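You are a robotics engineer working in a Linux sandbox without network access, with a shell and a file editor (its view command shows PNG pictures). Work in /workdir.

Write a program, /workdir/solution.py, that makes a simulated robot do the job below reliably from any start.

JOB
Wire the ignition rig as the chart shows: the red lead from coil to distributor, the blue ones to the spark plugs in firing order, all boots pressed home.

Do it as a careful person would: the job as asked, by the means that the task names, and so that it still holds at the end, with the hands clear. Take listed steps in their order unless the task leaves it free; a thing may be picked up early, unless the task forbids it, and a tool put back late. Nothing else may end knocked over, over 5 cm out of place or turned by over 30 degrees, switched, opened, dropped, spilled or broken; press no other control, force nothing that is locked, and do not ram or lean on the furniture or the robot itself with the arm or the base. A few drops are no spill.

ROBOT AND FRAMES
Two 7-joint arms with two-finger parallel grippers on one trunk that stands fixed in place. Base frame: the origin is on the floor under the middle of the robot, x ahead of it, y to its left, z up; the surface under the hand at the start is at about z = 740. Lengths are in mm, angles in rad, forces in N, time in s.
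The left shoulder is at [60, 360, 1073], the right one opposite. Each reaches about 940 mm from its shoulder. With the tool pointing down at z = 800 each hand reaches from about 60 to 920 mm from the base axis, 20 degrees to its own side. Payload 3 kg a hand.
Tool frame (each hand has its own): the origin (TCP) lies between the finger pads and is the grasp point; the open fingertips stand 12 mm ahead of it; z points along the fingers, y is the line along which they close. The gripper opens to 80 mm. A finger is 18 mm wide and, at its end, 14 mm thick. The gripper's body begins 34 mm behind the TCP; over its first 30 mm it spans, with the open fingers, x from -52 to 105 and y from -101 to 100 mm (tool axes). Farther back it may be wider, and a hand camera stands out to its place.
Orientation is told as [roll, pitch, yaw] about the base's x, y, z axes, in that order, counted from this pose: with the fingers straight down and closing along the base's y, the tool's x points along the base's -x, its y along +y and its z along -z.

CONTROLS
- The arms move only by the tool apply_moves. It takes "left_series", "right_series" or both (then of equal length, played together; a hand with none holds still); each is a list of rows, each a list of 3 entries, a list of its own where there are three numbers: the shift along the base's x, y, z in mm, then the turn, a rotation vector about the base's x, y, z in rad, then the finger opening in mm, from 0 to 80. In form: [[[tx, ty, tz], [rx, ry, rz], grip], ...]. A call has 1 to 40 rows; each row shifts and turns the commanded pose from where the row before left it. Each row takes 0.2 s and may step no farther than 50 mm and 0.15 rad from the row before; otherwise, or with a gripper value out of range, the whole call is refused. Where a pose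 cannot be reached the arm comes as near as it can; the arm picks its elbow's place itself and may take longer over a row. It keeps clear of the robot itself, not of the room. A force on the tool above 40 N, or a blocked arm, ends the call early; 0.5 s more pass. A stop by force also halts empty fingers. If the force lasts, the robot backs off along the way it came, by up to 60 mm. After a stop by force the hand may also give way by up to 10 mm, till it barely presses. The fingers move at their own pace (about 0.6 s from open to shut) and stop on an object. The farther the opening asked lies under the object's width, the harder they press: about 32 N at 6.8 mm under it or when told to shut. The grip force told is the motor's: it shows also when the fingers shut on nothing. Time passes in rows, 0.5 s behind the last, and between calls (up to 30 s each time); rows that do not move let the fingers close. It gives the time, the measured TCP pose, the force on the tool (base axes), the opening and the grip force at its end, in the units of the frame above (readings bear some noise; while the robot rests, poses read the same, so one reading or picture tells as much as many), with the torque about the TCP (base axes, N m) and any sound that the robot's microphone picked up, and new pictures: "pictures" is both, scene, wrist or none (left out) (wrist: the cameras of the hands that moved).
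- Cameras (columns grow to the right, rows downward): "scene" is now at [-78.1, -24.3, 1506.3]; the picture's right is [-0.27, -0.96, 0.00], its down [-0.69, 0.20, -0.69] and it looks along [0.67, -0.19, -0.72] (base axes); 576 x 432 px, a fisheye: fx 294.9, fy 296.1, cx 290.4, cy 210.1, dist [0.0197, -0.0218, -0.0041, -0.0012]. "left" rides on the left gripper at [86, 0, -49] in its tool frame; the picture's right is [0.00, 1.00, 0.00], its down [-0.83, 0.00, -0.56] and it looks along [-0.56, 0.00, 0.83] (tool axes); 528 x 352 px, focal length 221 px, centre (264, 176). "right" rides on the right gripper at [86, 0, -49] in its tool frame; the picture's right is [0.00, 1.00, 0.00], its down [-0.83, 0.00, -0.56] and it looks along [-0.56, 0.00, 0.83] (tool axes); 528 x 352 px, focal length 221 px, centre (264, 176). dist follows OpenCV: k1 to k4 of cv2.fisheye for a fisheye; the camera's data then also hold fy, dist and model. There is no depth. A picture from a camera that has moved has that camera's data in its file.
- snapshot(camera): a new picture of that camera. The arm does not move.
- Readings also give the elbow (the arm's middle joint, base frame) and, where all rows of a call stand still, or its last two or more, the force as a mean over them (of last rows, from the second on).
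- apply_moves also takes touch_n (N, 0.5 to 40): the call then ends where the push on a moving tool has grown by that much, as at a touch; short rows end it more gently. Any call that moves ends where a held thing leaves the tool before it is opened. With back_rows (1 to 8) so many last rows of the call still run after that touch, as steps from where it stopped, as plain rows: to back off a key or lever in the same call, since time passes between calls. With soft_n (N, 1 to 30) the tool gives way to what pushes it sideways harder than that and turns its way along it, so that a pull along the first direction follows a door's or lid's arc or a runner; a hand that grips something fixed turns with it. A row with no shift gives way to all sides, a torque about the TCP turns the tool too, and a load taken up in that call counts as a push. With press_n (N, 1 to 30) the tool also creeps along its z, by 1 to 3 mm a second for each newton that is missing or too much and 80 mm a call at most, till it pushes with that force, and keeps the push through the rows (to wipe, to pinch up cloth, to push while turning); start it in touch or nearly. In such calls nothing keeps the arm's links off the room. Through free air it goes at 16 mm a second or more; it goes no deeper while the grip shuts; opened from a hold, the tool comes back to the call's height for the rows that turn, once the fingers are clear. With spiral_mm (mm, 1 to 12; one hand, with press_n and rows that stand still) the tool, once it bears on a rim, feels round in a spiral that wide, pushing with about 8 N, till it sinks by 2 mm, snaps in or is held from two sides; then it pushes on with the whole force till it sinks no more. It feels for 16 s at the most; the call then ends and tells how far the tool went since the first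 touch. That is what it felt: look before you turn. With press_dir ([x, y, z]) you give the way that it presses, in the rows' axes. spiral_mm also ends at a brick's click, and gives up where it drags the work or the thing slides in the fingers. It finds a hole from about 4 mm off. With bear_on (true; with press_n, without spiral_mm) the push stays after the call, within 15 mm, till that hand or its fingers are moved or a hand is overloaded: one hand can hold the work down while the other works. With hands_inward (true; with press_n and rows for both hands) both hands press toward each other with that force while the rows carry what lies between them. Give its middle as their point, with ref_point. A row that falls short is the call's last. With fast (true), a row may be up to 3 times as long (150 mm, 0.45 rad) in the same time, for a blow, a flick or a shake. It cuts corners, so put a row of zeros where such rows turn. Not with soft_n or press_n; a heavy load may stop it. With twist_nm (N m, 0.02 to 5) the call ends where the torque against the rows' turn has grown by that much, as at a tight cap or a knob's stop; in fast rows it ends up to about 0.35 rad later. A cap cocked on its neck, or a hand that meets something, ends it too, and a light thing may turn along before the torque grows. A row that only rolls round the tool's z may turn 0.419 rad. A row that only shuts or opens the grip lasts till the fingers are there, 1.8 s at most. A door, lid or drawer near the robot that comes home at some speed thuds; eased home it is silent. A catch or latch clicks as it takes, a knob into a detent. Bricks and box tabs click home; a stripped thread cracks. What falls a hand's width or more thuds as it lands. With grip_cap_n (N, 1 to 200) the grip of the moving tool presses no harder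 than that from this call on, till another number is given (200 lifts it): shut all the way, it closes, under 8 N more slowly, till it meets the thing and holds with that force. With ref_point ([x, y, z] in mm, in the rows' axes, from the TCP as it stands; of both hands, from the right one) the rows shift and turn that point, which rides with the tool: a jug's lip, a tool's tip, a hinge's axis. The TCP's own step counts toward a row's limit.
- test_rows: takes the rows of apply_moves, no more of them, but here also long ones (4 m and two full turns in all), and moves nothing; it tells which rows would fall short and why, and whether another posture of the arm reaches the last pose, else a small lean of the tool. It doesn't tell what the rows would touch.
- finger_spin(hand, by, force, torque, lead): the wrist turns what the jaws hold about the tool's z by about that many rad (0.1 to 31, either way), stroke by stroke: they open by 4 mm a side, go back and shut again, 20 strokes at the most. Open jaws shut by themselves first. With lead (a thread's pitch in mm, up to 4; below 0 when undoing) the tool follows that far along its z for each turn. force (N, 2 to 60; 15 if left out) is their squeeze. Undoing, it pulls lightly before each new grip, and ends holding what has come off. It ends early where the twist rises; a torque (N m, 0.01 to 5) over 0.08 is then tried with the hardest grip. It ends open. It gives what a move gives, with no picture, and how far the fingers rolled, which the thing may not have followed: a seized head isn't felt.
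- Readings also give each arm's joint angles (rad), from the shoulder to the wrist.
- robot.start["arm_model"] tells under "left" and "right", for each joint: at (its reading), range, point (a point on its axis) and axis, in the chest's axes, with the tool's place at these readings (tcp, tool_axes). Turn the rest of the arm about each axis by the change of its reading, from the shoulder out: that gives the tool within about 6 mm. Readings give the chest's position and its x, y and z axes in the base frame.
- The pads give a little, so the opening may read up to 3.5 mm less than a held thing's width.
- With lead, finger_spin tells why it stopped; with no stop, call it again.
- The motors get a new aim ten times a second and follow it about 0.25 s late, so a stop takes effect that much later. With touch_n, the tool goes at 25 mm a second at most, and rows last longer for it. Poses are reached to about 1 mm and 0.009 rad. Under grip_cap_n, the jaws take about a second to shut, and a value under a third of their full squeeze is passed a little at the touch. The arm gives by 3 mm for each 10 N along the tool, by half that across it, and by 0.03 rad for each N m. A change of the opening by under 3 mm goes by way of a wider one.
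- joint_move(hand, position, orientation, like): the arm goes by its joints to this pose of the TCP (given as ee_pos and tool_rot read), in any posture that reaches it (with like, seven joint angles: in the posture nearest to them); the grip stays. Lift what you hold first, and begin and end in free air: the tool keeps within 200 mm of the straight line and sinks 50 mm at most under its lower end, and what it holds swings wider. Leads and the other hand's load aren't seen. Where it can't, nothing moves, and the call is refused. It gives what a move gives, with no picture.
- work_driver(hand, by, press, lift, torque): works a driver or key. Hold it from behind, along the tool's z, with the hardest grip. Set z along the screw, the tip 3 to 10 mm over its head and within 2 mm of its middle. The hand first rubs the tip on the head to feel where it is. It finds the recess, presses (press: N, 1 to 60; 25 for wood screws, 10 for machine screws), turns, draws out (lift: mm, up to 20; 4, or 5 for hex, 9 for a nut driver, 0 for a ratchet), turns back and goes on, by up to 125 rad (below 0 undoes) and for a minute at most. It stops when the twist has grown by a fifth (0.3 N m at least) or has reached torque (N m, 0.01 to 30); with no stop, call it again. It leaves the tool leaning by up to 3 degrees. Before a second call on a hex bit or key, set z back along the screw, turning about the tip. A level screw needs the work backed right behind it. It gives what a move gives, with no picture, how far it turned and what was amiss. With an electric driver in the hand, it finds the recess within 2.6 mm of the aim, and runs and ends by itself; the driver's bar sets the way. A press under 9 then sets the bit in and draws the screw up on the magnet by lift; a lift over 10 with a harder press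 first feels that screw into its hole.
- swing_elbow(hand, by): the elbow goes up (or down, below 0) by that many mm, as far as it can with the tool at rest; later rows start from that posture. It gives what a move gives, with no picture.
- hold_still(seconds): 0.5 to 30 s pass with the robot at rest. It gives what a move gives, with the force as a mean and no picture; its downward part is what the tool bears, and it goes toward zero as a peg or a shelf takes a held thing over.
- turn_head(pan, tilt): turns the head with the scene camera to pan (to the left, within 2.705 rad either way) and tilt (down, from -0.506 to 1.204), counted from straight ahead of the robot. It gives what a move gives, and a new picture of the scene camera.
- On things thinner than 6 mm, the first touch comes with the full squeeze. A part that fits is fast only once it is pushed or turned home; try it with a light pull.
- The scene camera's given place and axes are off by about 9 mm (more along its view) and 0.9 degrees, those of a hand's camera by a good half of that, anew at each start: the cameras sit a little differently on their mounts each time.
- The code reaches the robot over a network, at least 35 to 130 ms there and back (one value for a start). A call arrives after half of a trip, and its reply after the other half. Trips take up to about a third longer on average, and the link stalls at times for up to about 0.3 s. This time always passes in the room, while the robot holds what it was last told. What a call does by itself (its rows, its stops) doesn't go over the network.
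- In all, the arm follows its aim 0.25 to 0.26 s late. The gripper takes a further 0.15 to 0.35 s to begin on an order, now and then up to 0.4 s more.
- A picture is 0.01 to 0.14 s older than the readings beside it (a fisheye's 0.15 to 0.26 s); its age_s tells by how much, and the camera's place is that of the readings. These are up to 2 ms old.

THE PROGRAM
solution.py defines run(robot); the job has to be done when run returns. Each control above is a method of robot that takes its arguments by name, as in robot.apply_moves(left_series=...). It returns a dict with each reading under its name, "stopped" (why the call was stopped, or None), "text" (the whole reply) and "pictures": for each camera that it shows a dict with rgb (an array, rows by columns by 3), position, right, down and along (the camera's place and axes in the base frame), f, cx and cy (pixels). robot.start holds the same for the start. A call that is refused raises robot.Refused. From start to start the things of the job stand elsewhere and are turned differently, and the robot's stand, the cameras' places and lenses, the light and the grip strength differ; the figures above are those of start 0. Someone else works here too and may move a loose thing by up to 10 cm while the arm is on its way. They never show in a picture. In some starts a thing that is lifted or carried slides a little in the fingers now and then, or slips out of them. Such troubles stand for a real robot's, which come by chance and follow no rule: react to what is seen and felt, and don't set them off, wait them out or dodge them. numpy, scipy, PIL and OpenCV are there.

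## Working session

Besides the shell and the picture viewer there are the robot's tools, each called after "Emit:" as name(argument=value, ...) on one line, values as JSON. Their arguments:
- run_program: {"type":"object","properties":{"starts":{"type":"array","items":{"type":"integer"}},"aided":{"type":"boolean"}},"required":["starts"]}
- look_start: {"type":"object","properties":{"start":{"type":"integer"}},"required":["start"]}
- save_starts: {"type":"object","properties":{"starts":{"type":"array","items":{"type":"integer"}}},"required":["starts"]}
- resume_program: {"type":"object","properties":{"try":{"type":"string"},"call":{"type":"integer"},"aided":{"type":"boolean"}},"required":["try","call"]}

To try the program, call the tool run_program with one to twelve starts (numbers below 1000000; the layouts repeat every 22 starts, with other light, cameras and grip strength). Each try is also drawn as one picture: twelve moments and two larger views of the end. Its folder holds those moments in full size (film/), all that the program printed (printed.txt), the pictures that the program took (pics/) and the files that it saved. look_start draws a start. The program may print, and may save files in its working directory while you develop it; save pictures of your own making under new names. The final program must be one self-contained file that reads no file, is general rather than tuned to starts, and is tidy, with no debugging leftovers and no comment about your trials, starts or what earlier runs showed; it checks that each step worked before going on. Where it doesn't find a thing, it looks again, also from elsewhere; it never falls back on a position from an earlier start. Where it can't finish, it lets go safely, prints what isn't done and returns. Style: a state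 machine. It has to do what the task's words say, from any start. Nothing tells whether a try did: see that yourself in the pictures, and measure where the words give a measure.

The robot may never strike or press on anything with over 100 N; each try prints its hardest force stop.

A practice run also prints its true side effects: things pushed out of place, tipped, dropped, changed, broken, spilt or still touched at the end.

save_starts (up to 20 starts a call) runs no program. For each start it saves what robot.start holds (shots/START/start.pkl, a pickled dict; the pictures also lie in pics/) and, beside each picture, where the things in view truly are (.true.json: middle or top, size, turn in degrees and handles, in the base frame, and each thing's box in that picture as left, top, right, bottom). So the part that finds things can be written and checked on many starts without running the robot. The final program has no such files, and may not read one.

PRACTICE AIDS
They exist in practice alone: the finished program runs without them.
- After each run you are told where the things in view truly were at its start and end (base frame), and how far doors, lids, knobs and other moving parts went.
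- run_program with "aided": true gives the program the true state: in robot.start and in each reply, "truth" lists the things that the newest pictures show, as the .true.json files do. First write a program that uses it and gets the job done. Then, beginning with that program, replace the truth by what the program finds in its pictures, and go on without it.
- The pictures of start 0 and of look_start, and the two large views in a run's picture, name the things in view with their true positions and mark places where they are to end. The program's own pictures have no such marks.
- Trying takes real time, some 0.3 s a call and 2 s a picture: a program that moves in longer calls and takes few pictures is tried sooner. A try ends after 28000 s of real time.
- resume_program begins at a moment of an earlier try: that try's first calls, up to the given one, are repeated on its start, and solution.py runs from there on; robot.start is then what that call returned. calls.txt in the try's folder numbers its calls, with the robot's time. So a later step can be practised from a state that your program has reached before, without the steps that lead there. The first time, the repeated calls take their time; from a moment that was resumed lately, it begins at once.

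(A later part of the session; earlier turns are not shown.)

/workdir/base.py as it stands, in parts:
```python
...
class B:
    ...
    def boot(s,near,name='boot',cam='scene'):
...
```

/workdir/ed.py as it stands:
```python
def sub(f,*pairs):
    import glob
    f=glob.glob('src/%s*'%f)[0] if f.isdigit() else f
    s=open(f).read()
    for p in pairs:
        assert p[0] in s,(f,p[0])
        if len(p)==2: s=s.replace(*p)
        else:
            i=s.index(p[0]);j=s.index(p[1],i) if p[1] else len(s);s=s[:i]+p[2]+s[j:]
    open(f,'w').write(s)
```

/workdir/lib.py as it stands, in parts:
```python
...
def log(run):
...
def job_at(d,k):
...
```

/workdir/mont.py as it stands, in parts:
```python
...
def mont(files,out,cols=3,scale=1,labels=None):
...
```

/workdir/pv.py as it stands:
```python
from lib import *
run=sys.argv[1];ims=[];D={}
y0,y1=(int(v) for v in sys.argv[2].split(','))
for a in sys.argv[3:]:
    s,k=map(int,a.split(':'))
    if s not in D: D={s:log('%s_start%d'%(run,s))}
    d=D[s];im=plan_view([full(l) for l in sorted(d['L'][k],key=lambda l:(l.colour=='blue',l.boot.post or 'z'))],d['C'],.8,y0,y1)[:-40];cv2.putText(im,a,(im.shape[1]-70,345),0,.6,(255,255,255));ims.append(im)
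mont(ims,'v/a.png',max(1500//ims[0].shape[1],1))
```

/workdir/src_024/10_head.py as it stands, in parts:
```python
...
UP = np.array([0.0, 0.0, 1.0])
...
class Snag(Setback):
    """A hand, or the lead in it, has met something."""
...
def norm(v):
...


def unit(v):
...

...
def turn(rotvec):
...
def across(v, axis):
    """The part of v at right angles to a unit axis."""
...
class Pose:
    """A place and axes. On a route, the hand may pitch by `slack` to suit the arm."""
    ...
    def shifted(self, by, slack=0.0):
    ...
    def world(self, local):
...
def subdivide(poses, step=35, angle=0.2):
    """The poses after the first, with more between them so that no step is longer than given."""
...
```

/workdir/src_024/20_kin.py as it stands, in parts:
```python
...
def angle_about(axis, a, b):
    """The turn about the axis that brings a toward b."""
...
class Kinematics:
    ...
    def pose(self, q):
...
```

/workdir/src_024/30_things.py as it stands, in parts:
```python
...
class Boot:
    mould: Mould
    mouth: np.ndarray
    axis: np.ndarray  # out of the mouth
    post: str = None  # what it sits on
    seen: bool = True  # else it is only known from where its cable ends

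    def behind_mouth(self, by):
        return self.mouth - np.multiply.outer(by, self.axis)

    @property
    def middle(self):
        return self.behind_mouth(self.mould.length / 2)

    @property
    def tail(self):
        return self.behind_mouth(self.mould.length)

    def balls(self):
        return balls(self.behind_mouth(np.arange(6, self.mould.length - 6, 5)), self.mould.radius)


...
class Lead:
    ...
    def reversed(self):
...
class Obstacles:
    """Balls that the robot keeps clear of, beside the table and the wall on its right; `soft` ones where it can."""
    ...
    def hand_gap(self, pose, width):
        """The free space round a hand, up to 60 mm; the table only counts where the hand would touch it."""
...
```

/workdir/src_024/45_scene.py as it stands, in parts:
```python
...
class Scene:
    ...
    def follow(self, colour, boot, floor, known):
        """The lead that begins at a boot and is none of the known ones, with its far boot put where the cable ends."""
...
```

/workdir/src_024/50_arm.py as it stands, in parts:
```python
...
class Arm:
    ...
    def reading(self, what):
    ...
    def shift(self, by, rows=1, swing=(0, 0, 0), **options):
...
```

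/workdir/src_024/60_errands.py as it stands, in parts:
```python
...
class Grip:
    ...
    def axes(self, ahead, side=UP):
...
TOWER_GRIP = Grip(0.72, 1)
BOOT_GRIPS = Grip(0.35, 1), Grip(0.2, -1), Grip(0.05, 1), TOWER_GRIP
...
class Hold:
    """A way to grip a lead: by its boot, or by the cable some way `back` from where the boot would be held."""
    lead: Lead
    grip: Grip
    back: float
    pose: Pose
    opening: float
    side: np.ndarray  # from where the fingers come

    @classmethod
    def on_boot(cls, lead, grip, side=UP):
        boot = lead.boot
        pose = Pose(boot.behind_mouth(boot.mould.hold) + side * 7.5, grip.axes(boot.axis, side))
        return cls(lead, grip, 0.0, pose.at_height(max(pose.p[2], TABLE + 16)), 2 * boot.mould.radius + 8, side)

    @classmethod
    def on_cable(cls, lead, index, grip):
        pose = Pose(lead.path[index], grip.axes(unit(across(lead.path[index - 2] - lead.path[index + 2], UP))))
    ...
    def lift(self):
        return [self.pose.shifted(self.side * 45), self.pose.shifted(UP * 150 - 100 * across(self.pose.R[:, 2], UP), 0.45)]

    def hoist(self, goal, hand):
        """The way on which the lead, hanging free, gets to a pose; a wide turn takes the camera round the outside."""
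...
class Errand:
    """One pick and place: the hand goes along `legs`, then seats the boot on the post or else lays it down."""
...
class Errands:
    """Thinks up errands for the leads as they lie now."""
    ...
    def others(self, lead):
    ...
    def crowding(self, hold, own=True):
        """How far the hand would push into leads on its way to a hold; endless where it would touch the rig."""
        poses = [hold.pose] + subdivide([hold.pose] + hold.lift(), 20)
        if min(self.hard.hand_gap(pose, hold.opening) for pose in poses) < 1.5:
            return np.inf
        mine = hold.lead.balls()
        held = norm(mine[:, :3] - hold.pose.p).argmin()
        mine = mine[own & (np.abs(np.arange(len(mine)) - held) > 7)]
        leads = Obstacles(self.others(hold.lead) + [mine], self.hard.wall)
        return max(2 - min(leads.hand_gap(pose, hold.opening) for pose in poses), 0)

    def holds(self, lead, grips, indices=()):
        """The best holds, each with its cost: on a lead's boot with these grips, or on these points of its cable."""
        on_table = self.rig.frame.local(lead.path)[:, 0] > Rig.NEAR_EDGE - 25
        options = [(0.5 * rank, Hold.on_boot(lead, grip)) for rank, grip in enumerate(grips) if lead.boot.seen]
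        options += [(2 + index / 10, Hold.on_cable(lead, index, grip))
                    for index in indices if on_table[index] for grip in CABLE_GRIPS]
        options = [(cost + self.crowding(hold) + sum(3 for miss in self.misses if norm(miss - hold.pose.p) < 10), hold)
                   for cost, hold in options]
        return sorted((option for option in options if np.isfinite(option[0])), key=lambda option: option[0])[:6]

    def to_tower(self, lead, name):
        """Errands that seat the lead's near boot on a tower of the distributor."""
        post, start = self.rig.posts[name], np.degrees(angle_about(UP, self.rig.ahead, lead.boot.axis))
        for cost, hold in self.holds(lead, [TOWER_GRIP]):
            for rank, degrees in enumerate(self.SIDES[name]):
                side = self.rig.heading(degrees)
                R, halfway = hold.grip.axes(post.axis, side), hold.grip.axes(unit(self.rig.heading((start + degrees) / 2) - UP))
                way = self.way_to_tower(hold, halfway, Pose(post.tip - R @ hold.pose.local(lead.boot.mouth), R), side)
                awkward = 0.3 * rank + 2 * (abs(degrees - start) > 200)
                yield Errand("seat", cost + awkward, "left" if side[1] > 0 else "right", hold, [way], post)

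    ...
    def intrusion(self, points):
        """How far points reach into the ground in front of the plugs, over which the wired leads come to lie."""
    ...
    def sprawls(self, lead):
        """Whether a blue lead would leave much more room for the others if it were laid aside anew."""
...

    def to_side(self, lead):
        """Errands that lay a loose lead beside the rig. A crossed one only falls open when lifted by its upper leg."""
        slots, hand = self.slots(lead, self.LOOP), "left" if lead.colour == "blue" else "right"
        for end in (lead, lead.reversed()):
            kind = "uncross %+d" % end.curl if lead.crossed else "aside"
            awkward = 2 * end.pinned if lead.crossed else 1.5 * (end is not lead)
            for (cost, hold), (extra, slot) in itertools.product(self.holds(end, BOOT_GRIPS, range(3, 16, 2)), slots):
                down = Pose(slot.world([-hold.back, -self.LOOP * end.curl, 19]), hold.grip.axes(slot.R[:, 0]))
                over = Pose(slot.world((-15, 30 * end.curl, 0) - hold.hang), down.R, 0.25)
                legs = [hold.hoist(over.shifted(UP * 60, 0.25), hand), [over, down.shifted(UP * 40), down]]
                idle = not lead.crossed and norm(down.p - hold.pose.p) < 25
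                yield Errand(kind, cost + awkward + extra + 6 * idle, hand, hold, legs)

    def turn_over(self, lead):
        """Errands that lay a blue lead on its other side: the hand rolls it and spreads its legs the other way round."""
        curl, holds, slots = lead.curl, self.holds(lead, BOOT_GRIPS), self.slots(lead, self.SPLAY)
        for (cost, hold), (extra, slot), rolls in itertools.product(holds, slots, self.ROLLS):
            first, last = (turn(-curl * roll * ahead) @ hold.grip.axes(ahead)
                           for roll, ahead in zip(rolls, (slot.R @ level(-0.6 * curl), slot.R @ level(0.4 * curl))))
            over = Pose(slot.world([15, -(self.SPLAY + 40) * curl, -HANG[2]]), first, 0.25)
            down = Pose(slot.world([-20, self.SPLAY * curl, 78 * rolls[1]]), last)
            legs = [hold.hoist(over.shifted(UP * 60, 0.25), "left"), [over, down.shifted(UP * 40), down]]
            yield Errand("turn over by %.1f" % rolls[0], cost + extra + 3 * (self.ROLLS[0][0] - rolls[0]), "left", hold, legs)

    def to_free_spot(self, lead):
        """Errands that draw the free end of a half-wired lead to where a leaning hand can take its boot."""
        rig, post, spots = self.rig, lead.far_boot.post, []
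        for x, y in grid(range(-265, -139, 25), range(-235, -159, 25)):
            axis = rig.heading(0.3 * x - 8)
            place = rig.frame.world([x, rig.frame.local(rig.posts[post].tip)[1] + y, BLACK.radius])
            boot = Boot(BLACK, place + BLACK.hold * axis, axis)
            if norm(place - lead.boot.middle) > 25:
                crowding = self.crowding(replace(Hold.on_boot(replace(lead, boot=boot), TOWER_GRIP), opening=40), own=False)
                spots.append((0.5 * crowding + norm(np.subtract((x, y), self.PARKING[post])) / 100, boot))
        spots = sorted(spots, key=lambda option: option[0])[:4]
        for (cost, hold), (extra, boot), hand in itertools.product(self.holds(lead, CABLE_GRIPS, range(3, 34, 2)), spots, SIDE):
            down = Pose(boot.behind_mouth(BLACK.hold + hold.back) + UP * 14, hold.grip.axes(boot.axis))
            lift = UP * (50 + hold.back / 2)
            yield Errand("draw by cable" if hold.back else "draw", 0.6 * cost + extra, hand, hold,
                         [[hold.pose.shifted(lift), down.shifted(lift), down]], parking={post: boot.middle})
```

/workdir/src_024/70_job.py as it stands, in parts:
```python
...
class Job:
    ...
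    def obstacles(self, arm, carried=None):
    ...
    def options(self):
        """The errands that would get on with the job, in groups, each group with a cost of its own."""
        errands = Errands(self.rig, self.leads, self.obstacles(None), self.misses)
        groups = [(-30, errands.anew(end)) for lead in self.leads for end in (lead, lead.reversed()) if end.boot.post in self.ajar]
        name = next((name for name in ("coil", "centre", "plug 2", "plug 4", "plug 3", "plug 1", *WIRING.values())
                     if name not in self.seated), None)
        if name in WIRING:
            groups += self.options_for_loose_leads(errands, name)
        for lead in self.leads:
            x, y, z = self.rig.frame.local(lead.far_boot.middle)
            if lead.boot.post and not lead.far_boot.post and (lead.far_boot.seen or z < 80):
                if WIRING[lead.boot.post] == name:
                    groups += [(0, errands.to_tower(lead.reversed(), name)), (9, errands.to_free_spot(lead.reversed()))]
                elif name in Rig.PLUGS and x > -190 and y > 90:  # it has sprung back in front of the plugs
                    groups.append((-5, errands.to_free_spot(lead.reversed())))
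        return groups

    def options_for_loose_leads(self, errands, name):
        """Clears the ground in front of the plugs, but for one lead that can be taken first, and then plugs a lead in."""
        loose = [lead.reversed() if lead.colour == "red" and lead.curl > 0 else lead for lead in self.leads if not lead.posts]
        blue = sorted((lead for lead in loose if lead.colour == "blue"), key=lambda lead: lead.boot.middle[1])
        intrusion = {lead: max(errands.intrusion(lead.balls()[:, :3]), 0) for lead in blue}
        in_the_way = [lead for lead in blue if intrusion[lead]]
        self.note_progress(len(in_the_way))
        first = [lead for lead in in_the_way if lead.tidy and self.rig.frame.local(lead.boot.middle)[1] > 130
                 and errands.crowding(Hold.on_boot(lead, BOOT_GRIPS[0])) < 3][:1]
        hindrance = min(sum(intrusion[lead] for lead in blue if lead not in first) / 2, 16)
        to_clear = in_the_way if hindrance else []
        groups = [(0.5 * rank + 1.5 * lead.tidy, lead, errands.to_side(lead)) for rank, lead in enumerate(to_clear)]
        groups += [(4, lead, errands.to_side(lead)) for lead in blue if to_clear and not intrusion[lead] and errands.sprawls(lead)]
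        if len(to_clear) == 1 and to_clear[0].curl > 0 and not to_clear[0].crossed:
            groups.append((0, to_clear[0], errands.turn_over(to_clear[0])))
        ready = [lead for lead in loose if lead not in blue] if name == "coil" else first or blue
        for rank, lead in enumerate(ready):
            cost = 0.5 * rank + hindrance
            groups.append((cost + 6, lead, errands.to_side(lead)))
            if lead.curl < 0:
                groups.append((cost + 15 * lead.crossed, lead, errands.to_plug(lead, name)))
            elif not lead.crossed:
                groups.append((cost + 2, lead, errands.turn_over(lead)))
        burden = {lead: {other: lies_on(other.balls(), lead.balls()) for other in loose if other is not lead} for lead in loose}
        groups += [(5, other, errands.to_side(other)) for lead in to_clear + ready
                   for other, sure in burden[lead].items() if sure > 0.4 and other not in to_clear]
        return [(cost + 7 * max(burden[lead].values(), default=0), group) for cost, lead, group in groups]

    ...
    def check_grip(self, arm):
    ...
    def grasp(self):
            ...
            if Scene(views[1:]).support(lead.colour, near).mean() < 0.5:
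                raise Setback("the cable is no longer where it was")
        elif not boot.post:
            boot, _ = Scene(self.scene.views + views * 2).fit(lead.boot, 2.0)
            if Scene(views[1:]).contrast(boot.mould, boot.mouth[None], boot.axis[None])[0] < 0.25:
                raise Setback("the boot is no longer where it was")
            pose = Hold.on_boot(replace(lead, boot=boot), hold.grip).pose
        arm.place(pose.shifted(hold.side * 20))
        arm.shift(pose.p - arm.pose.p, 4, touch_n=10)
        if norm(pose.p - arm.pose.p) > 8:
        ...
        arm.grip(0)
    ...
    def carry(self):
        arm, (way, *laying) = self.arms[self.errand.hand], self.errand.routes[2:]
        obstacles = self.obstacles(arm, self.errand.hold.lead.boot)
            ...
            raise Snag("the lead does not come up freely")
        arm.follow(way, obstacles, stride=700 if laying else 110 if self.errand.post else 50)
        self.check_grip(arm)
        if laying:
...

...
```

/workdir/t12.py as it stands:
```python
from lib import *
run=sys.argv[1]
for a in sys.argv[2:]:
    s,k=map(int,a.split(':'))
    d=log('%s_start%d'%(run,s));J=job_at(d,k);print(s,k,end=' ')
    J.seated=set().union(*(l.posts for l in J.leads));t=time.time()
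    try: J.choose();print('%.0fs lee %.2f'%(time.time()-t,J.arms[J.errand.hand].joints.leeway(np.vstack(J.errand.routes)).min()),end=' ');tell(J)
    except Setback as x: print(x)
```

View /workdir/v/a.png

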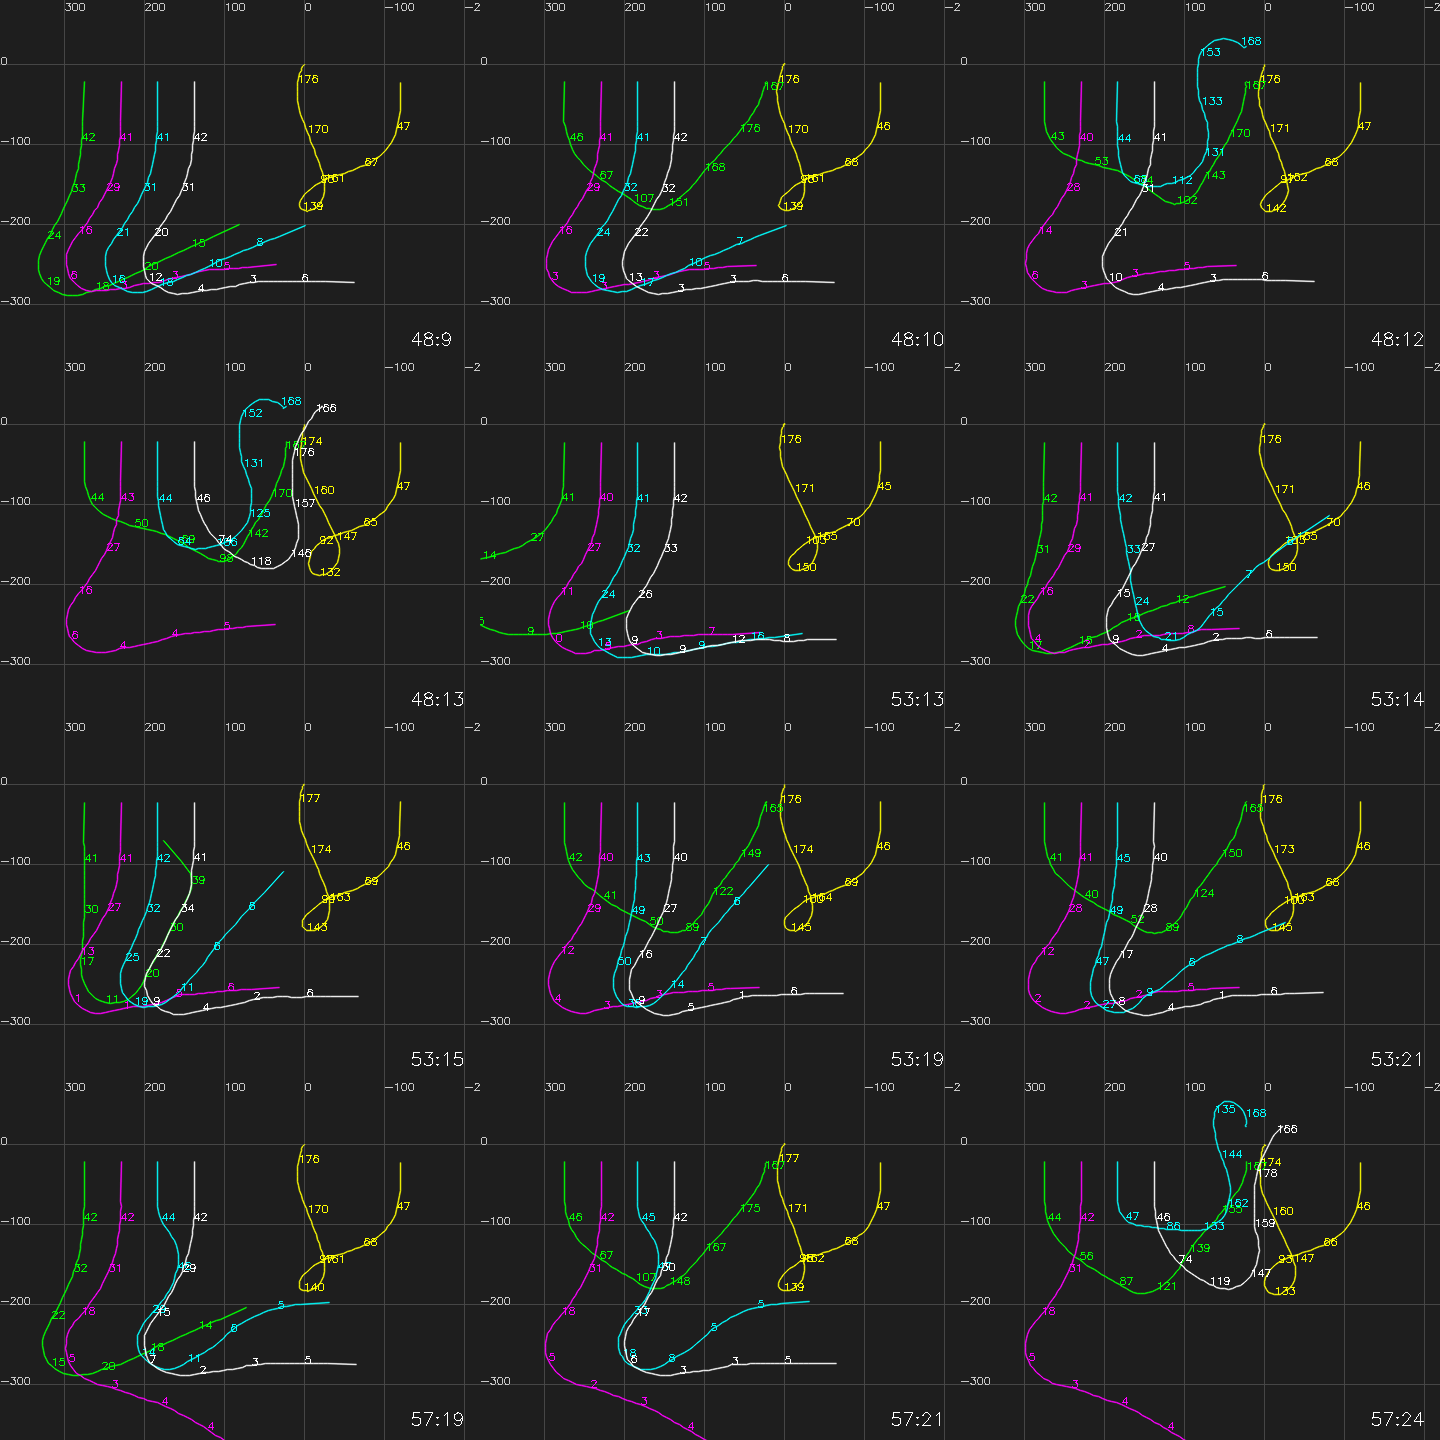

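```bash
cd /workdir && export OMP_NUM_THREADS=1 && cat > t.py <<'EOF'
from lib import *
for s,k,n in ((48,12,4),(48,13,2),(49,12,4),(49,13,2),(47,11,4),(47,13,2),(61,13,4),(61,14,2),(59,13,2),(60,13,2),(48,10,3),(47,9,1),(47,10,3),(59,11,3),(59,10,1)):
    d=log('024_start%d'%s);J=job_at(d,k);E=Errands(J.rig,J.leads,J.obstacles(None),[])
    l=[l for l in J.leads if l.boot.post=='plug %d'%n][0].reversed();h=Hold.on_boot(l,TOWER_GRIP)
    O=Obstacles(E.others(l),-2000)
    print(s,k,n,(h.pose.p-d['C']).round(),[round(O.hand_gap(p,h.opening)) for p in [h.pose]+subdivide([h.pose]+h.lift(),20)],end=' ')
    a,b=h.lift();print([round(O.hand_gap(p,h.opening)) for p in [h.pose]+subdivide([h.pose,h.pose.shifted(20*UP),a.shifted([-25,0,0]),b.shifted([-50,0,0])],20)])
EOF
python3 t.py; sed -n '/^  S15 /,/^E19/p' runs/024_start57/log.txt | cut -c1-200; sed -n '895,935p' runs/024_start57/calls.txt | cut -c1-150
```

```text
48 12 4 [-271.  -43.   17.] [7, 4, -3, -7, -5, -5, 2, 19, 37, 48, 54] [7, 7, 2, 4, 15, 19, 22, 26, 34, 48, 60, 60]
48 13 2 [-252.   55.   17.] [-10, -12, -4, -6, -4, 11, 27, 44, 60, 60, 60] [-10, -12, -9, 2, 13, 17, 27, 42, 59, 60, 60, 60]
49 12 4 [-266.  -46.   17.] [2, 2, -4, -9, 0, -5, 9, 11, 16, 17, 24] [2, 5, -1, 4, 14, 18, 21, 26, 39, 53, 58, 60]
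49 13 2 [-259.   47.   17.] [4, -2, -6, -7, -1, -7, -5, -2, 4, 21, 39] [4, 1, -4, 5, 16, 20, 21, 25, 31, 35, 44, 57]
47 11 4 [-257.  -43.   17.] [7, 2, -6, -11, -5, -5, 8, 25, 35, 39, 47] [7, 6, -1, 0, 8, 12, 15, 21, 34, 51, 60, 60]
47 13 2 [-223.   35.   17.] [-11, -16, -16, -13, -9, -6, 9, 25, 28, 38, 53] [-11, -15, -16, -16, -7, -8, 1, 16, 33, 51, 60, 60]
61 13 4 [-252.  -44.   17.] [4, 6, -4, -9, -6, -2, 9, 25, 35, 38, 47] [4, 9, 3, -2, 2, 6, 10, 15, 30, 48, 60, 60]
61 14 2 [-248.   50.   17.] [-5, -14, -9, -6, -9, 6, 23, 39, 56, 60, 60] [-5, -11, -14, -1, 11, 15, 22, 36, 53, 60, 60, 60]
59 13 2 [-257.   44.   17.] [-6, -4, -2, -9, 0, 17, 34, 51, 60, 60, 60] [-6, -7, -4, -2, 5, 17, 35, 51, 60, 60, 60, 60]
60 13 2 [-255.   47.   16.] [4, -7, -7, -6, -4, -2, 14, 31, 48, 60, 60] [4, -3, -7, 5, 17, 21, 25, 35, 50, 60, 60, 60]
48 10 3 [-209.   16.   17.] [3, 6, 5, 11, 3, -6, -13, -3, -5, 10, 27] [3, 9, 5, 17, 28, 17, 10, 14, 19, 22, 30, 45]
47 9 1 [-216.   97.   20.] [-4, 10, 25, 38, 53, 60, 60, 60, 60, 60] [-4, 5, 15, 21, 32, 47, 60, 60, 60, 60, 60, 60]
47 10 3 [-243.   -4.   17.] [-7, 5, 20, 22, 23, 22, 8, 6, 8, 16, 20] [-7, 0, 10, 23, 24, 26, 34, 34, 37, 42, 48, 54]
59 11 3 [-211.    5.   17.] [6, 18, 31, 26, 14, 2, -7, -5, -2, 5, 22] [6, 14, 22, 28, 36, 28, 20, 22, 26, 31, 35, 47]
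59 10 1 [-216.   97.   19.] [-2, 7, 22, 36, 50, 60, 60, 60, 60, 60, 60] [-2, 3, 12, 23, 36, 50, 60, 60, 60, 60, 60, 60]
  S15 #823 t1187 views 11 cpu 5 b -7,488,9@2-8,412,9@-5R | b -160,328,8@26--126,271,9@28R | b -8,656,11@-2--13,558,9@-16R | b -201,215,8@37--158,166,9@38R
E16 seat plug 2 left grip 0.35 back 0 cost 0.0 from [-160, 328, 16] to [-90, 229, 53] cpu 1
  S16 #881 t1270 views 11 cpu 6 b plug 2--278,43,9@-89R | b -7,488,10@1-8,412,9@-3R | b -9,656,11@-1--13,558,10@-16R | b -200,215,8@37--158,165,9@39R
E17 seat plug 4 left grip 0.35 back 0 cost 0.0 from [-200, 215, 16] to [-90, 137, 53] cpu 0
     #921 joint_move heard=thud stopped=None
  S17 #939 t1379 views 17 cpu 13 b plug 4--275,-48,9@-91R | b -7,488,10@1-8,412,9@-4R | b -9,656,12@-1--13,558,9@-17R | b plug 2-?-380,76,0@-115R
E18 seat plug 3 left grip 0.35 back 0 cost 0.0 from [-7, 488, 18] to [-90, 183, 52] cpu 1
    gripped w 16.4 true-held [-0.1  0.4 -0.5] tilt 96 vs 86
  S18 #1014 t1497 views 17 cpu 15 b plug 4--275,-48,9@-92R | b plug 3--200,-14,9@-86R | b -8,656,11@-1--12,558,9@-15R | b plug 2-?-380,77,-2@-114R
E19 seat plug 1 left grip 0.05 back 0 cost 1.5 from [-8, 656, 18] to [-90, 275, 52] cpu 3
895 1254.5 s snapshot
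896 1256.4 s joint_move
897 1256.5 s snapshot
898 1258.0 s joint_move
899 1260.0 s joint_move
900 1261.9 s joint_move
901 1261.9 s snapshot
902 1264.1 s joint_move
903 1264.2 s snapshot
904 1266.0 s joint_move
905 1266.0 s snapshot
906 1268.2 s joint_move
907 1268.3 s snapshot
908 1270.3 s joint_move
909 1277.4 s apply_moves
910 1279.4 s joint_move
911 1281.3 s joint_move
912 1281.3 s snapshot
913 1282.9 s joint_move
914 1282.9 s snapshot
915 1284.2 s joint_move
916 1285.5 s apply_moves
917 1286.7 s apply_moves
918 1286.7 s snapshot
919 1288.9 s apply_moves
920 1290.6 s joint_move
921 1292.4 s joint_move
922 1294.1 s joint_move
923 1297.7 s hold_still
924 1298.6 s joint_move
925 1299.7 s joint_move
926 1300.7 s joint_move
927 1301.8 s joint_move
928 1302.8 s joint_move
929 1303.9 s joint_move
930 1304.8 s joint_move
931 1304.8 s snapshot
932 1305.7 s joint_move
933 1310.6 s apply_moves
934 1311.8 s apply_moves
935 1312.9 s apply_moves
```

```bash
cd /workdir && export OMP_NUM_THREADS=1 && sed -n '/^  S3 /,/^E18/p' runs/024_start54/log.txt | sed -e 's/ | b.*//' -e 's/#.*cpu [0-9]*//' -e 's/ cpu.*//'; cat > t.py <<'EOF'
from lib import *
d=log('024_start54');ims=[]
for k in (4,5,6,7,8,9,10,11,16):
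    v=d['tag']('grasp%d'%k)[1];ims.append(v.rgb[:,30:-30])
mont(ims,'v/a.png',3)
EOF
python3 t.py
```

```text
  S3  r -96,-197,9@8--106,-222,10@-27XL
E4 uncross -1  right grip 0.05 back 34 cost 4.9 from [-138, -207, 14] to [-81, -234, 19]
     #239 apply_moves heard=None stopped=stopped in row 4 (right hand): the force on the tool changed by as muc
grasp: a finger has come down on something
  S4  r -96,-197,10@10--105,-223,10@-27XR
E5 uncross +1  right grip -0.05 back 46 cost 5.1 from [-150, -205, 14] to [-115, -303, 19]
  S5  r -62,-307,14@-7--72,-326,10@-33XL
E6 uncross +1  right grip 0.05 back 46 cost 3.2 from [-108, -304, 18] to [-115, -303, 19]
  S6  r -67,-304,14@-5--78,-323,10@-35XL
E7 uncross -1  right grip 0.05 back 34 cost 4.9 from [-107, -302, 16] to [-81, -234, 19]
  S7  r -48,-252,10@-35--41,-234,15@8XR
E8 uncross +1  right grip 0.05 back 34 cost 2.9 from [-76, -233, 17] to [-104, -306, 19]
  S8  r -64,-308,14@-3--75,-324,10@-43XL
E9 uncross -1  right grip 0.05 back 34 cost 4.9 from [-103, -303, 17] to [-81, -234, 19]
  S9  r -50,-251,10@-42--41,-233,15@-5XL
E10 uncross +1  right grip 0.05 back 34 cost 3.5 from [-79, -230, 15] to [-104, -306, 19]
  S10  r -63,-305,15@-1--71,-323,10@-39XL
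E11 uncross -1  right grip 0.05 back 34 cost 4.9 from [-100, -303, 16] to [-81, -234, 19]
  S11  r -51,-251,11@-43--44,-234,18@-2XL
E12 uncross +1  right grip 0.05 back 34 cost 4.9 from [-79, -230, 17] to [-104, -306, 19]
  S12  r -72,-323,12@-60--66,-307,14@-3XL
E13 uncross -1  right grip 0.05 back 34 cost 4.9 from [-100, -303, 18] to [-81, -234, 19]
  S13  r -54,-252,10@-48--47,-235,15@-1XL
E14 uncross +1  right grip 0.05 back 34 cost 4.2 from [-82, -231, 15] to [-104, -306, 19]
  S14  r -65,-306,15@-4--72,-321,13@-61XR
E15 uncross -1  right grip 0.05 back 34 cost 4.9 from [-99, -301, 19] to [-81, -234, 19]
  S15  r -69,-298,10@-44--49,-237,10@-0XR
E16 seat coil right grip 0.35 back 0 cost 0.0 from [-71, -296, 17] to [-73, -120, 53]
    gripped w 17.9 true-held [ 0.6 -0.2 -0.7] tilt 99 vs 90
    carried w 17.9 true-held [-0.   0.1 -1. ] tilt 99 vs 90
  S16  r coil--69,-63,14@50R
E17 draw by cable  left grip -0.05 back 34 cost 1.5 from [-94, -84, 30] to [-205, -250, 23]
  S17  r coil--186,-282,11@-68R
E18 seat centre right grip 0.72 back 0 cost 0.0 from [-187, -281, 18] to [0, -7, 149]
```

View /workdir/v/a.png

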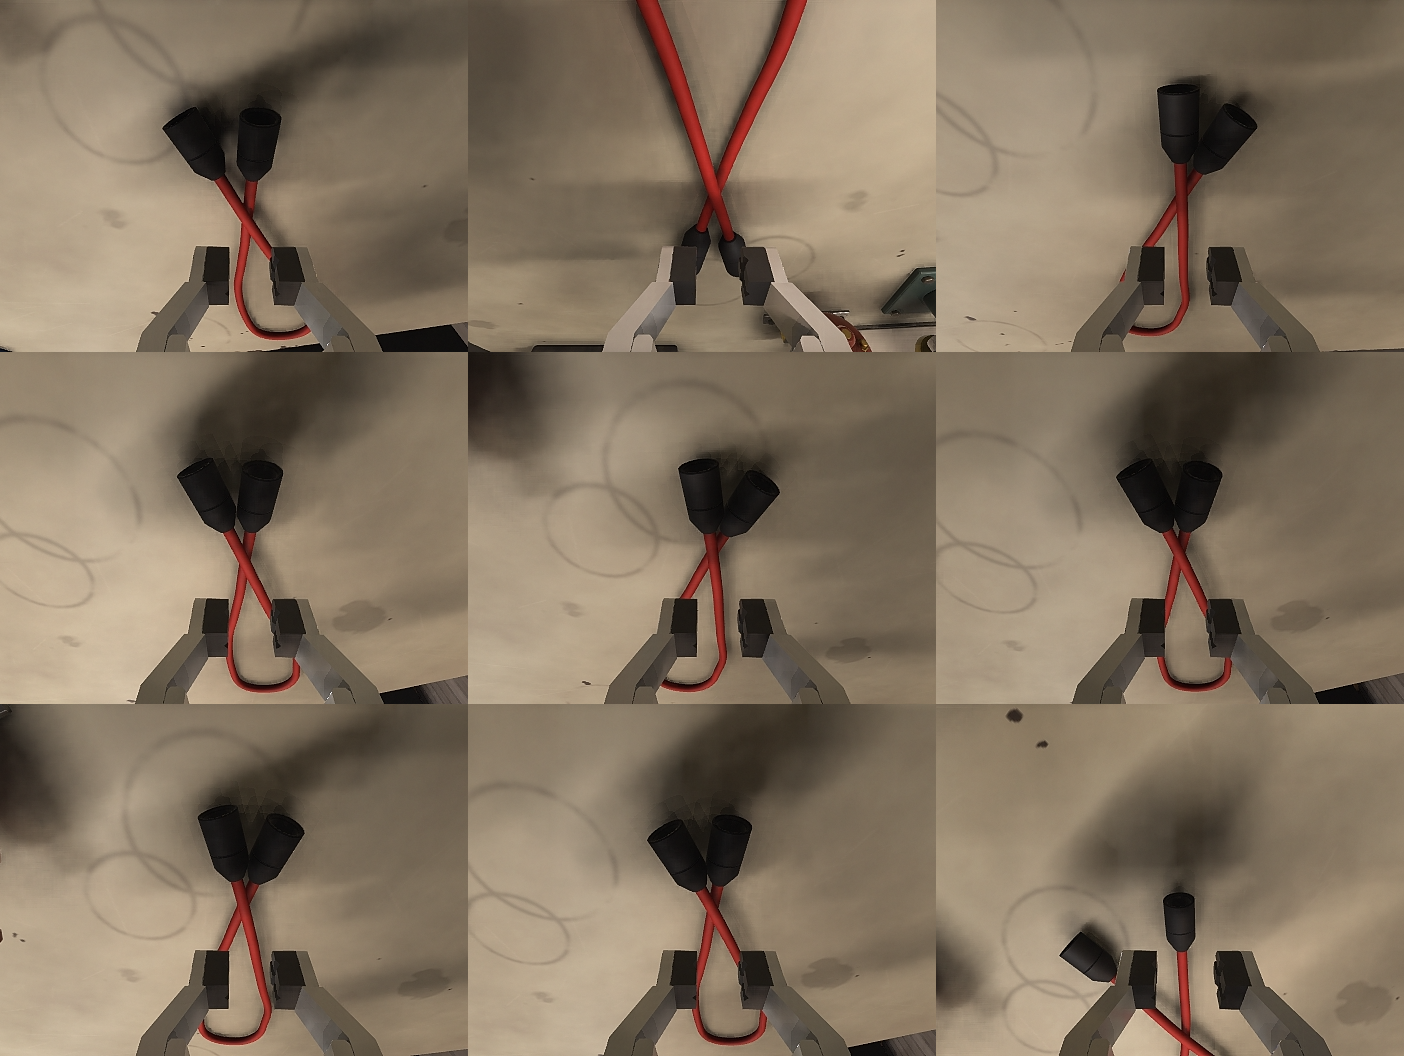

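```bash
cd /workdir && export OMP_NUM_THREADS=1 && python3 pv.py 024 720,120 57:1 57:2 57:3 57:4 57:7 57:15 53:4 53:5 53:6 53:11 53:12 60:9
```

```text
(no output)
```

View /workdir/v/a.png

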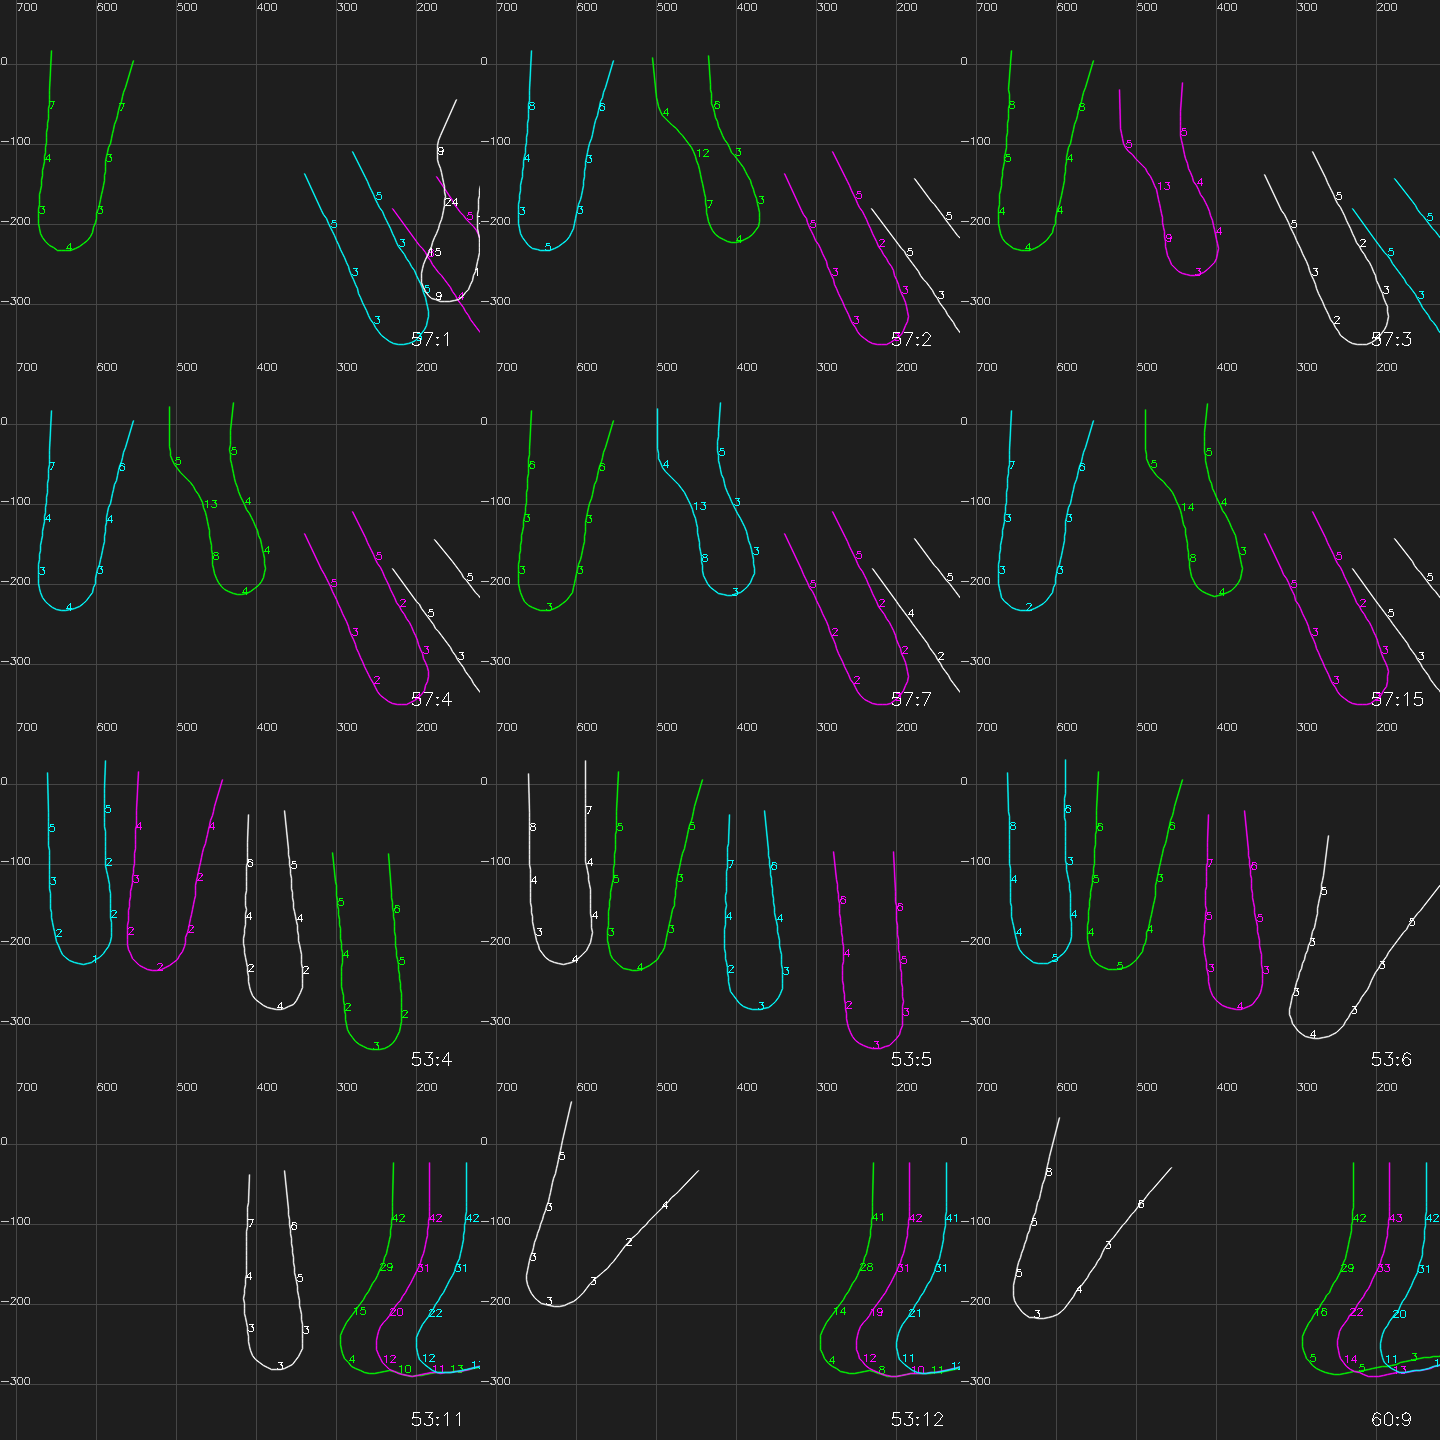

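```bash
cd /workdir && export OMP_NUM_THREADS=1 && python3 - <<'EOF'
from ed import sub
sub('30',('''    @property
    def tidy(self):''','''    @property
    def ahead(self):
        """The way in which the loop as a whole points; a kink may leave a boot pointing elsewhere."""
        return unit((self.boot.mouth + self.far_boot.mouth) / 2 - self.path[len(self.path) // 2])

    @property
    def tidy(self):'''))
sub('60',
('''    side: np.ndarray  # from where the fingers come
''','''    side: np.ndarray  # from where the fingers come
    swerve: np.ndarray = 0.0  # how far the hand goes aside as it rises
'''),
('''        return [self.pose.shifted(self.side * 45), self.pose.shifted(UP * 150 - 100 * across(self.pose.R[:, 2], UP), 0.45)]
''','''        return [self.pose.shifted(self.side * 45 + self.swerve / 2),
                self.pose.shifted(UP * 150 - 100 * across(self.pose.R[:, 2], UP) + self.swerve, 0.45)]
'''),
('''        poses = [hold.pose] + subdivide([hold.pose] + hold.lift(), 20)
''','''        poses = [hold.pose] + subdivide([hold.pose, hold.pose.shifted(hold.side * 20)] + hold.lift(), 21)
'''),
('''        return max(2 - min(leads.hand_gap(pose, hold.opening) for pose in poses), 0)
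''','''        pinched = hold.back and leads.tree.query(hold.pose.world([0, 0, 10]))[0] < 14  # along with the cable
        return max(2 - min(leads.hand_gap(pose, hold.opening) for pose in poses), 0) + 10 * pinched
'''),
('def holds(self, lead, grips, indices=()):','def holds(self, lead, grips, indices=(), swerves=(0.0,)):'),
('''        options = [(0.5 * rank, Hold.on_boot(lead, grip)) for rank, grip in enumerate(grips) if lead.boot.seen]
''','''        options = [(0.5 * rank, replace(Hold.on_boot(lead, grip), swerve=swerve))
                   for rank, (grip, swerve) in enumerate(itertools.product(grips, swerves)) if lead.boot.seen]
'''),
('self.holds(lead, [TOWER_GRIP]):','self.holds(lead, [TOWER_GRIP], swerves=(0.0, -50 * self.rig.ahead)):'),
('''    def to_side(self, lead):''','''    def turn_over(''','''    def to_side(self, lead, purpose="aside"):
        """Errands that lay a loose lead beside the rig. A crossed one only falls open when lifted by its upper leg."""
        slots, hand = self.slots(lead, self.LOOP), "left" if lead.colour == "blue" else "right"
        for end in (lead, lead.reversed()):
            kind = "uncross %+d" % end.curl if lead.crossed else purpose
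            awkward = 5 * end.pinned if lead.crossed else 1.5 * (end is not lead)
            for (cost, hold), (extra, slot) in itertools.product(self.holds(end, BOOT_GRIPS, range(3, 18, 2)), slots):
                skew = 0 if lead.crossed else angle_about(UP, lead.ahead, hold.grip.facing * hold.pose.R[:, 0])
                slot = Pose(slot.world([-hold.back, 0, 0]), slot.R @ turn(UP * np.clip(skew, -0.25, 0.25) * (abs(skew) > 0.12)))
                down = Pose(slot.world([0, -self.LOOP * end.curl, 19]), hold.grip.axes(slot.R[:, 0]))
                over = Pose(slot.world((hold.back - 15, 30 * end.curl, 0) - hold.hang), down.R, 0.25)
                legs = [hold.hoist(over.shifted(UP * 60, 0.25), hand), [over, down.shifted(UP * 40), down]]
                idle = not lead.crossed and norm(down.p - hold.pose.p) < 25
                yield Errand(kind, cost + awkward + extra + 6 * idle, hand, hold, legs)

'''),
('slot.world([15, -(self.SPLAY','slot.world([-15, -(self.SPLAY'),('slot.world([-20, self.SPLAY','slot.world([-50, self.SPLAY'),
('''            lift = UP * (50 + hold.back / 2)
''','''            lift = UP * min(60 + hold.back, 290 - hold.back)  # the boot hangs free, and the cable stays slack
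'''),
)
sub('70',('/ 2, 16)','/ 2, 30)'),
('''        groups += [(4, lead, errands.to_side(lead)) for lead in blue if to_clear and not intrusion[lead] and errands.sprawls(lead)]
''','''        groups += [(4, lead, errands.to_side(lead, "make room"))
                   for lead in blue if to_clear and not intrusion[lead] and errands.sprawls(lead)]
'''),
('(9, errands.to_free_spot','(13, errands.to_free_spot'),
('arm.shift(pose.p - arm.pose.p, 4, touch_n=10)','arm.shift(pose.p - arm.pose.p, 8, touch_n=10)'),
('''        arm, (way, *laying)''','''        arm.follow(way''','''        arm, hold, (way, *laying) = self.arms[self.errand.hand], self.errand.hold, self.errand.routes[2:]
        obstacles = self.obstacles(arm, hold.lead.boot)
        if arm.shift(UP * 40 + 0.4 * hold.swerve, 4, touch_n=5 + max(arm.reading("force")[2], 0))["stopped"]:
            self.check_grip(arm)
            self.misses += [hold.pose.p] * 2
            raise Snag("the lead does not come up freely")
'''))
EOF
python3 t12.py 024 57:1 57:2 57:3 54:3 54:4 54:5 54:8 54:14 64:4 48:12 48:13 47:11 47:13 59:12 59:13 61:14 53:13 53:11 53:5 60:8 57:21 57:24; python3 t12.py 023 0:0 21:2 14:2 19:1;  sed -n '/^  S1 /,/^E4/p' runs/024_start59/log.txt | cut -c1-220;  sed -n '/^  S2 /,/^E8/p' runs/024_start49/log.txt | cut -c1-220
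```

```text
57 1 1s lee 0.31 aside  left 0.35 0.0 3.0 [-92.  98.  17.] [-19. 423.  19.]
57 2 2s lee 0.53 make room  left -0.2 0.0 2.0 [-17. 502.  18.] [-52. 517.  19.]
57 3 2s lee 0.39 make room  left -0.2 0.0 1.9 [-56. 519.  17.] [ -2. 507.  19.]
54 3 5s lee 0.10 uncross +1  right 0.05 118.0 4.3 [-214. -215.   16.] [-184. -281.   19.]
54 4 3s lee 0.11 uncross -1  right -0.05 118.0 7.6 [-210. -178.   14.] [-162. -209.   19.]
54 5 6s lee 0.18 uncross +1  right 0.05 118.0 4.3 [-180. -301.   17.] [-184. -281.   19.]
54 8 6s lee 0.22 uncross +1  right -0.05 106.0 4.1 [-170. -292.   18.] [-173. -285.   19.]
54 14 6s lee 0.21 uncross +1  right 0.05 106.0 7.6 [-167. -292.   18.] [-173. -285.   19.]
64 4 1s lee 0.30 uncross -1  left -0.05 106.0 8.8 [-197.  -51.   18.] [-217.  307.   19.]
48 12 0s lee 0.72 seat far right right 0.72 0.0 0.7 [-271.  -43.   17.] [ 22. -30. 149.]
48 13 0s lee 0.86 seat near right right 0.72 0.0 12.5 [-252.   55.   17.] [-22. -30. 149.]
47 11 0s lee 0.82 seat far right right 0.72 0.0 3.5 [-257.  -43.   17.] [ 22. -30. 149.]
47 13 1s lee 0.95 draw by cable  right 0.05 106.0 2.4 [-248.  136.   13.] [-270.  174.   23.]
59 12 0s lee 0.54 seat far right right 0.72 0.0 2.6 [-263.  -44.   17.] [ 22. -30. 149.]
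59 13 0s lee 0.49 seat near right right 0.72 0.0 8.3 [-257.   44.   17.] [-22. -30. 149.]
61 14 0s lee 0.70 seat near right right 0.72 0.0 15.6 [-248.   50.   17.] [-22. -30. 149.]
53 13 3s lee 0.89 draw by cable  right 0.05 106.0 2.4 [-263.  314.   16.] [-247.  166.   23.]
53 11 3s lee 0.11 turn over by 1.4  left 0.35 0.0 0.4 [-58. 362.  16.] [-60. 665.  94.]
53 5 1s lee 0.40 aside  left 0.35 0.0 6.1 [-109.  202.   16.] [-110.  232.   19.]
60 8 1s lee 0.66 turn over by 1.4  left -0.2 0.0 1.1 [ -0. 502.  18.] [-61. 665.  94.]
57 21 1s lee 0.41 seat far left left 0.72 0.0 0.5 [-198.  -12.   17.] [ 21.  30. 149.]
57 24 0s lee 0.40 seat near right right 0.72 0.0 0.0 [-378.   80.   16.] [-22. -37. 151.]
0 0 1s lee 0.64 uncross -1  left 0.05 70.0 5.2 [-167.  248.   21.] [-81. 538.  19.]
21 2 4s lee 0.29 uncross +1  right 0.05 106.0 4.1 [-195. -191.   19.] [-172. -285.   19.]
14 2 1s lee 0.53 aside  left 0.35 0.0 2.7 [-132.   69.   16.] [-10. 462.  19.]
19 1 1s lee 0.36 aside  left 0.35 0.0 1.3 [-73. 166.  16.] [-11. 528.  19.]
  S1 #101 t173 views 9 cpu 4 r -118,-188,10@-38--77,-136,10@-39L | b -76,183,9@-10--80,116,10@-11R | b -10,658,12@1-5,566,10@-8R | b -141,352,9@1--132,285,9@1R | b -194,135,9@19--172,87,10@24R
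E2 aside  left grip -0.20 back 0 cost 1.9 from [-76, 183, 17] to [-10, 518, 19] cpu 3
     #135 apply_moves heard=None stopped=stopped in row 4 (left hand): the force on the tool changed by as much
carry: the lead does not come up freely
  S2 #143 t235 views 9 cpu 4 r -117,-188,10@-39--77,-136,10@-38L | b -10,658,12@2-5,566,10@-8R | b -75,186,9@-10--80,116,10@-10R | b -141,352,9@1--132,285,9@3R | b -194,135,9@19--172,86,10@24R
E3 aside  left grip 0.35 back 0 cost 1.4 from [-141, 352, 17] to [-10, 518, 19] cpu 3
  S3 #195 t315 views 9 cpu 4 r -118,-188,10@-39--78,-136,10@-38L | b -7,517,9@-2--12,414,10@-18R | b -10,657,12@3-5,566,10@-7R | b -75,185,9@-10--80,116,10@-11R | b -194,135,9@19--172,86,10@24R
E4 aside  left grip -0.20 back 0 cost 5.4 from [-82, 116, 17] to [-110, 322, 19] cpu 1
  S2 #160 t253 views 9 cpu 4 r -107,-145,9@29--76,-203,9@27R | b -9,519,8@-1-1,429,9@-10R | b -76,363,8@-3--71,329,9@7R | b -9,648,11@-1--2,569,9@-5R | b -77,200,8@-53--100,168,9@-44R
E3 seat coil right grip 0.35 back 0 cost 0.0 from [-109, -146, 17] to [-73, -121, 53] cpu 1
  S3 #217 t334 views 9 cpu 4 r coil--183,-291,10@-63R | b -9,519,8@-1-1,429,9@-10R | b -8,648,11@-1--1,569,9@-4R | b -77,200,8@-52--100,168,9@-45R | b -76,363,8@-3--71,329,9@7R
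E4 seat centre right grip 0.72 back 0 cost 0.0 from [-184, -289, 17] to [0, -7, 149] cpu 0
  S4 #267 t413 views 11 cpu 6 b -9,519,8@-0-0,429,9@-9R | b -8,648,8@-1--1,569,9@-6R | b -77,363,8@-2--71,328,9@7R | b -78,200,8@-52--99,168,9@-44R
E5 seat plug 2 left grip 0.35 back 0 cost 0.0 from [-9, 519, 16] to [-90, 229, 53] cpu 1
  S5 #331 t507 views 11 cpu 7 b plug 2--269,44,9@-89R | b -8,647,8@-1--2,569,9@-6R | b -78,200,9@-52--100,167,9@-44R | b -77,363,8@-2--72,328,9@6R
E6 aside  left grip -0.05 back 103 cost 4.6 from [-141, 282, 14] to [-113, 528, 19] cpu 2
  S6 #391 t590 views 11 cpu 5 b plug 2--268,45,9@-91R | b -8,648,8@-1--2,569,9@-6R | b -70,366,9@35--43,342,11@44R | b -9,528,8@-3-4,481,9@5R
E7 aside  left grip 0.05 back 67 cost 4.7 from [-125, 328, 13] to [-77, 428, 19] cpu 1
  S7 #450 t669 views 11 cpu 5 b plug 2--269,44,9@-91R | b -8,647,8@-1--1,569,9@-5R | b -10,428,8@-1--2,379,9@5R | b -9,528,8@-3-4,481,9@5R
E8 seat plug 4 left grip 0.35 back 0 cost 0.0 from [-10, 428, 16] to [-90, 137, 53] cpu 1
```

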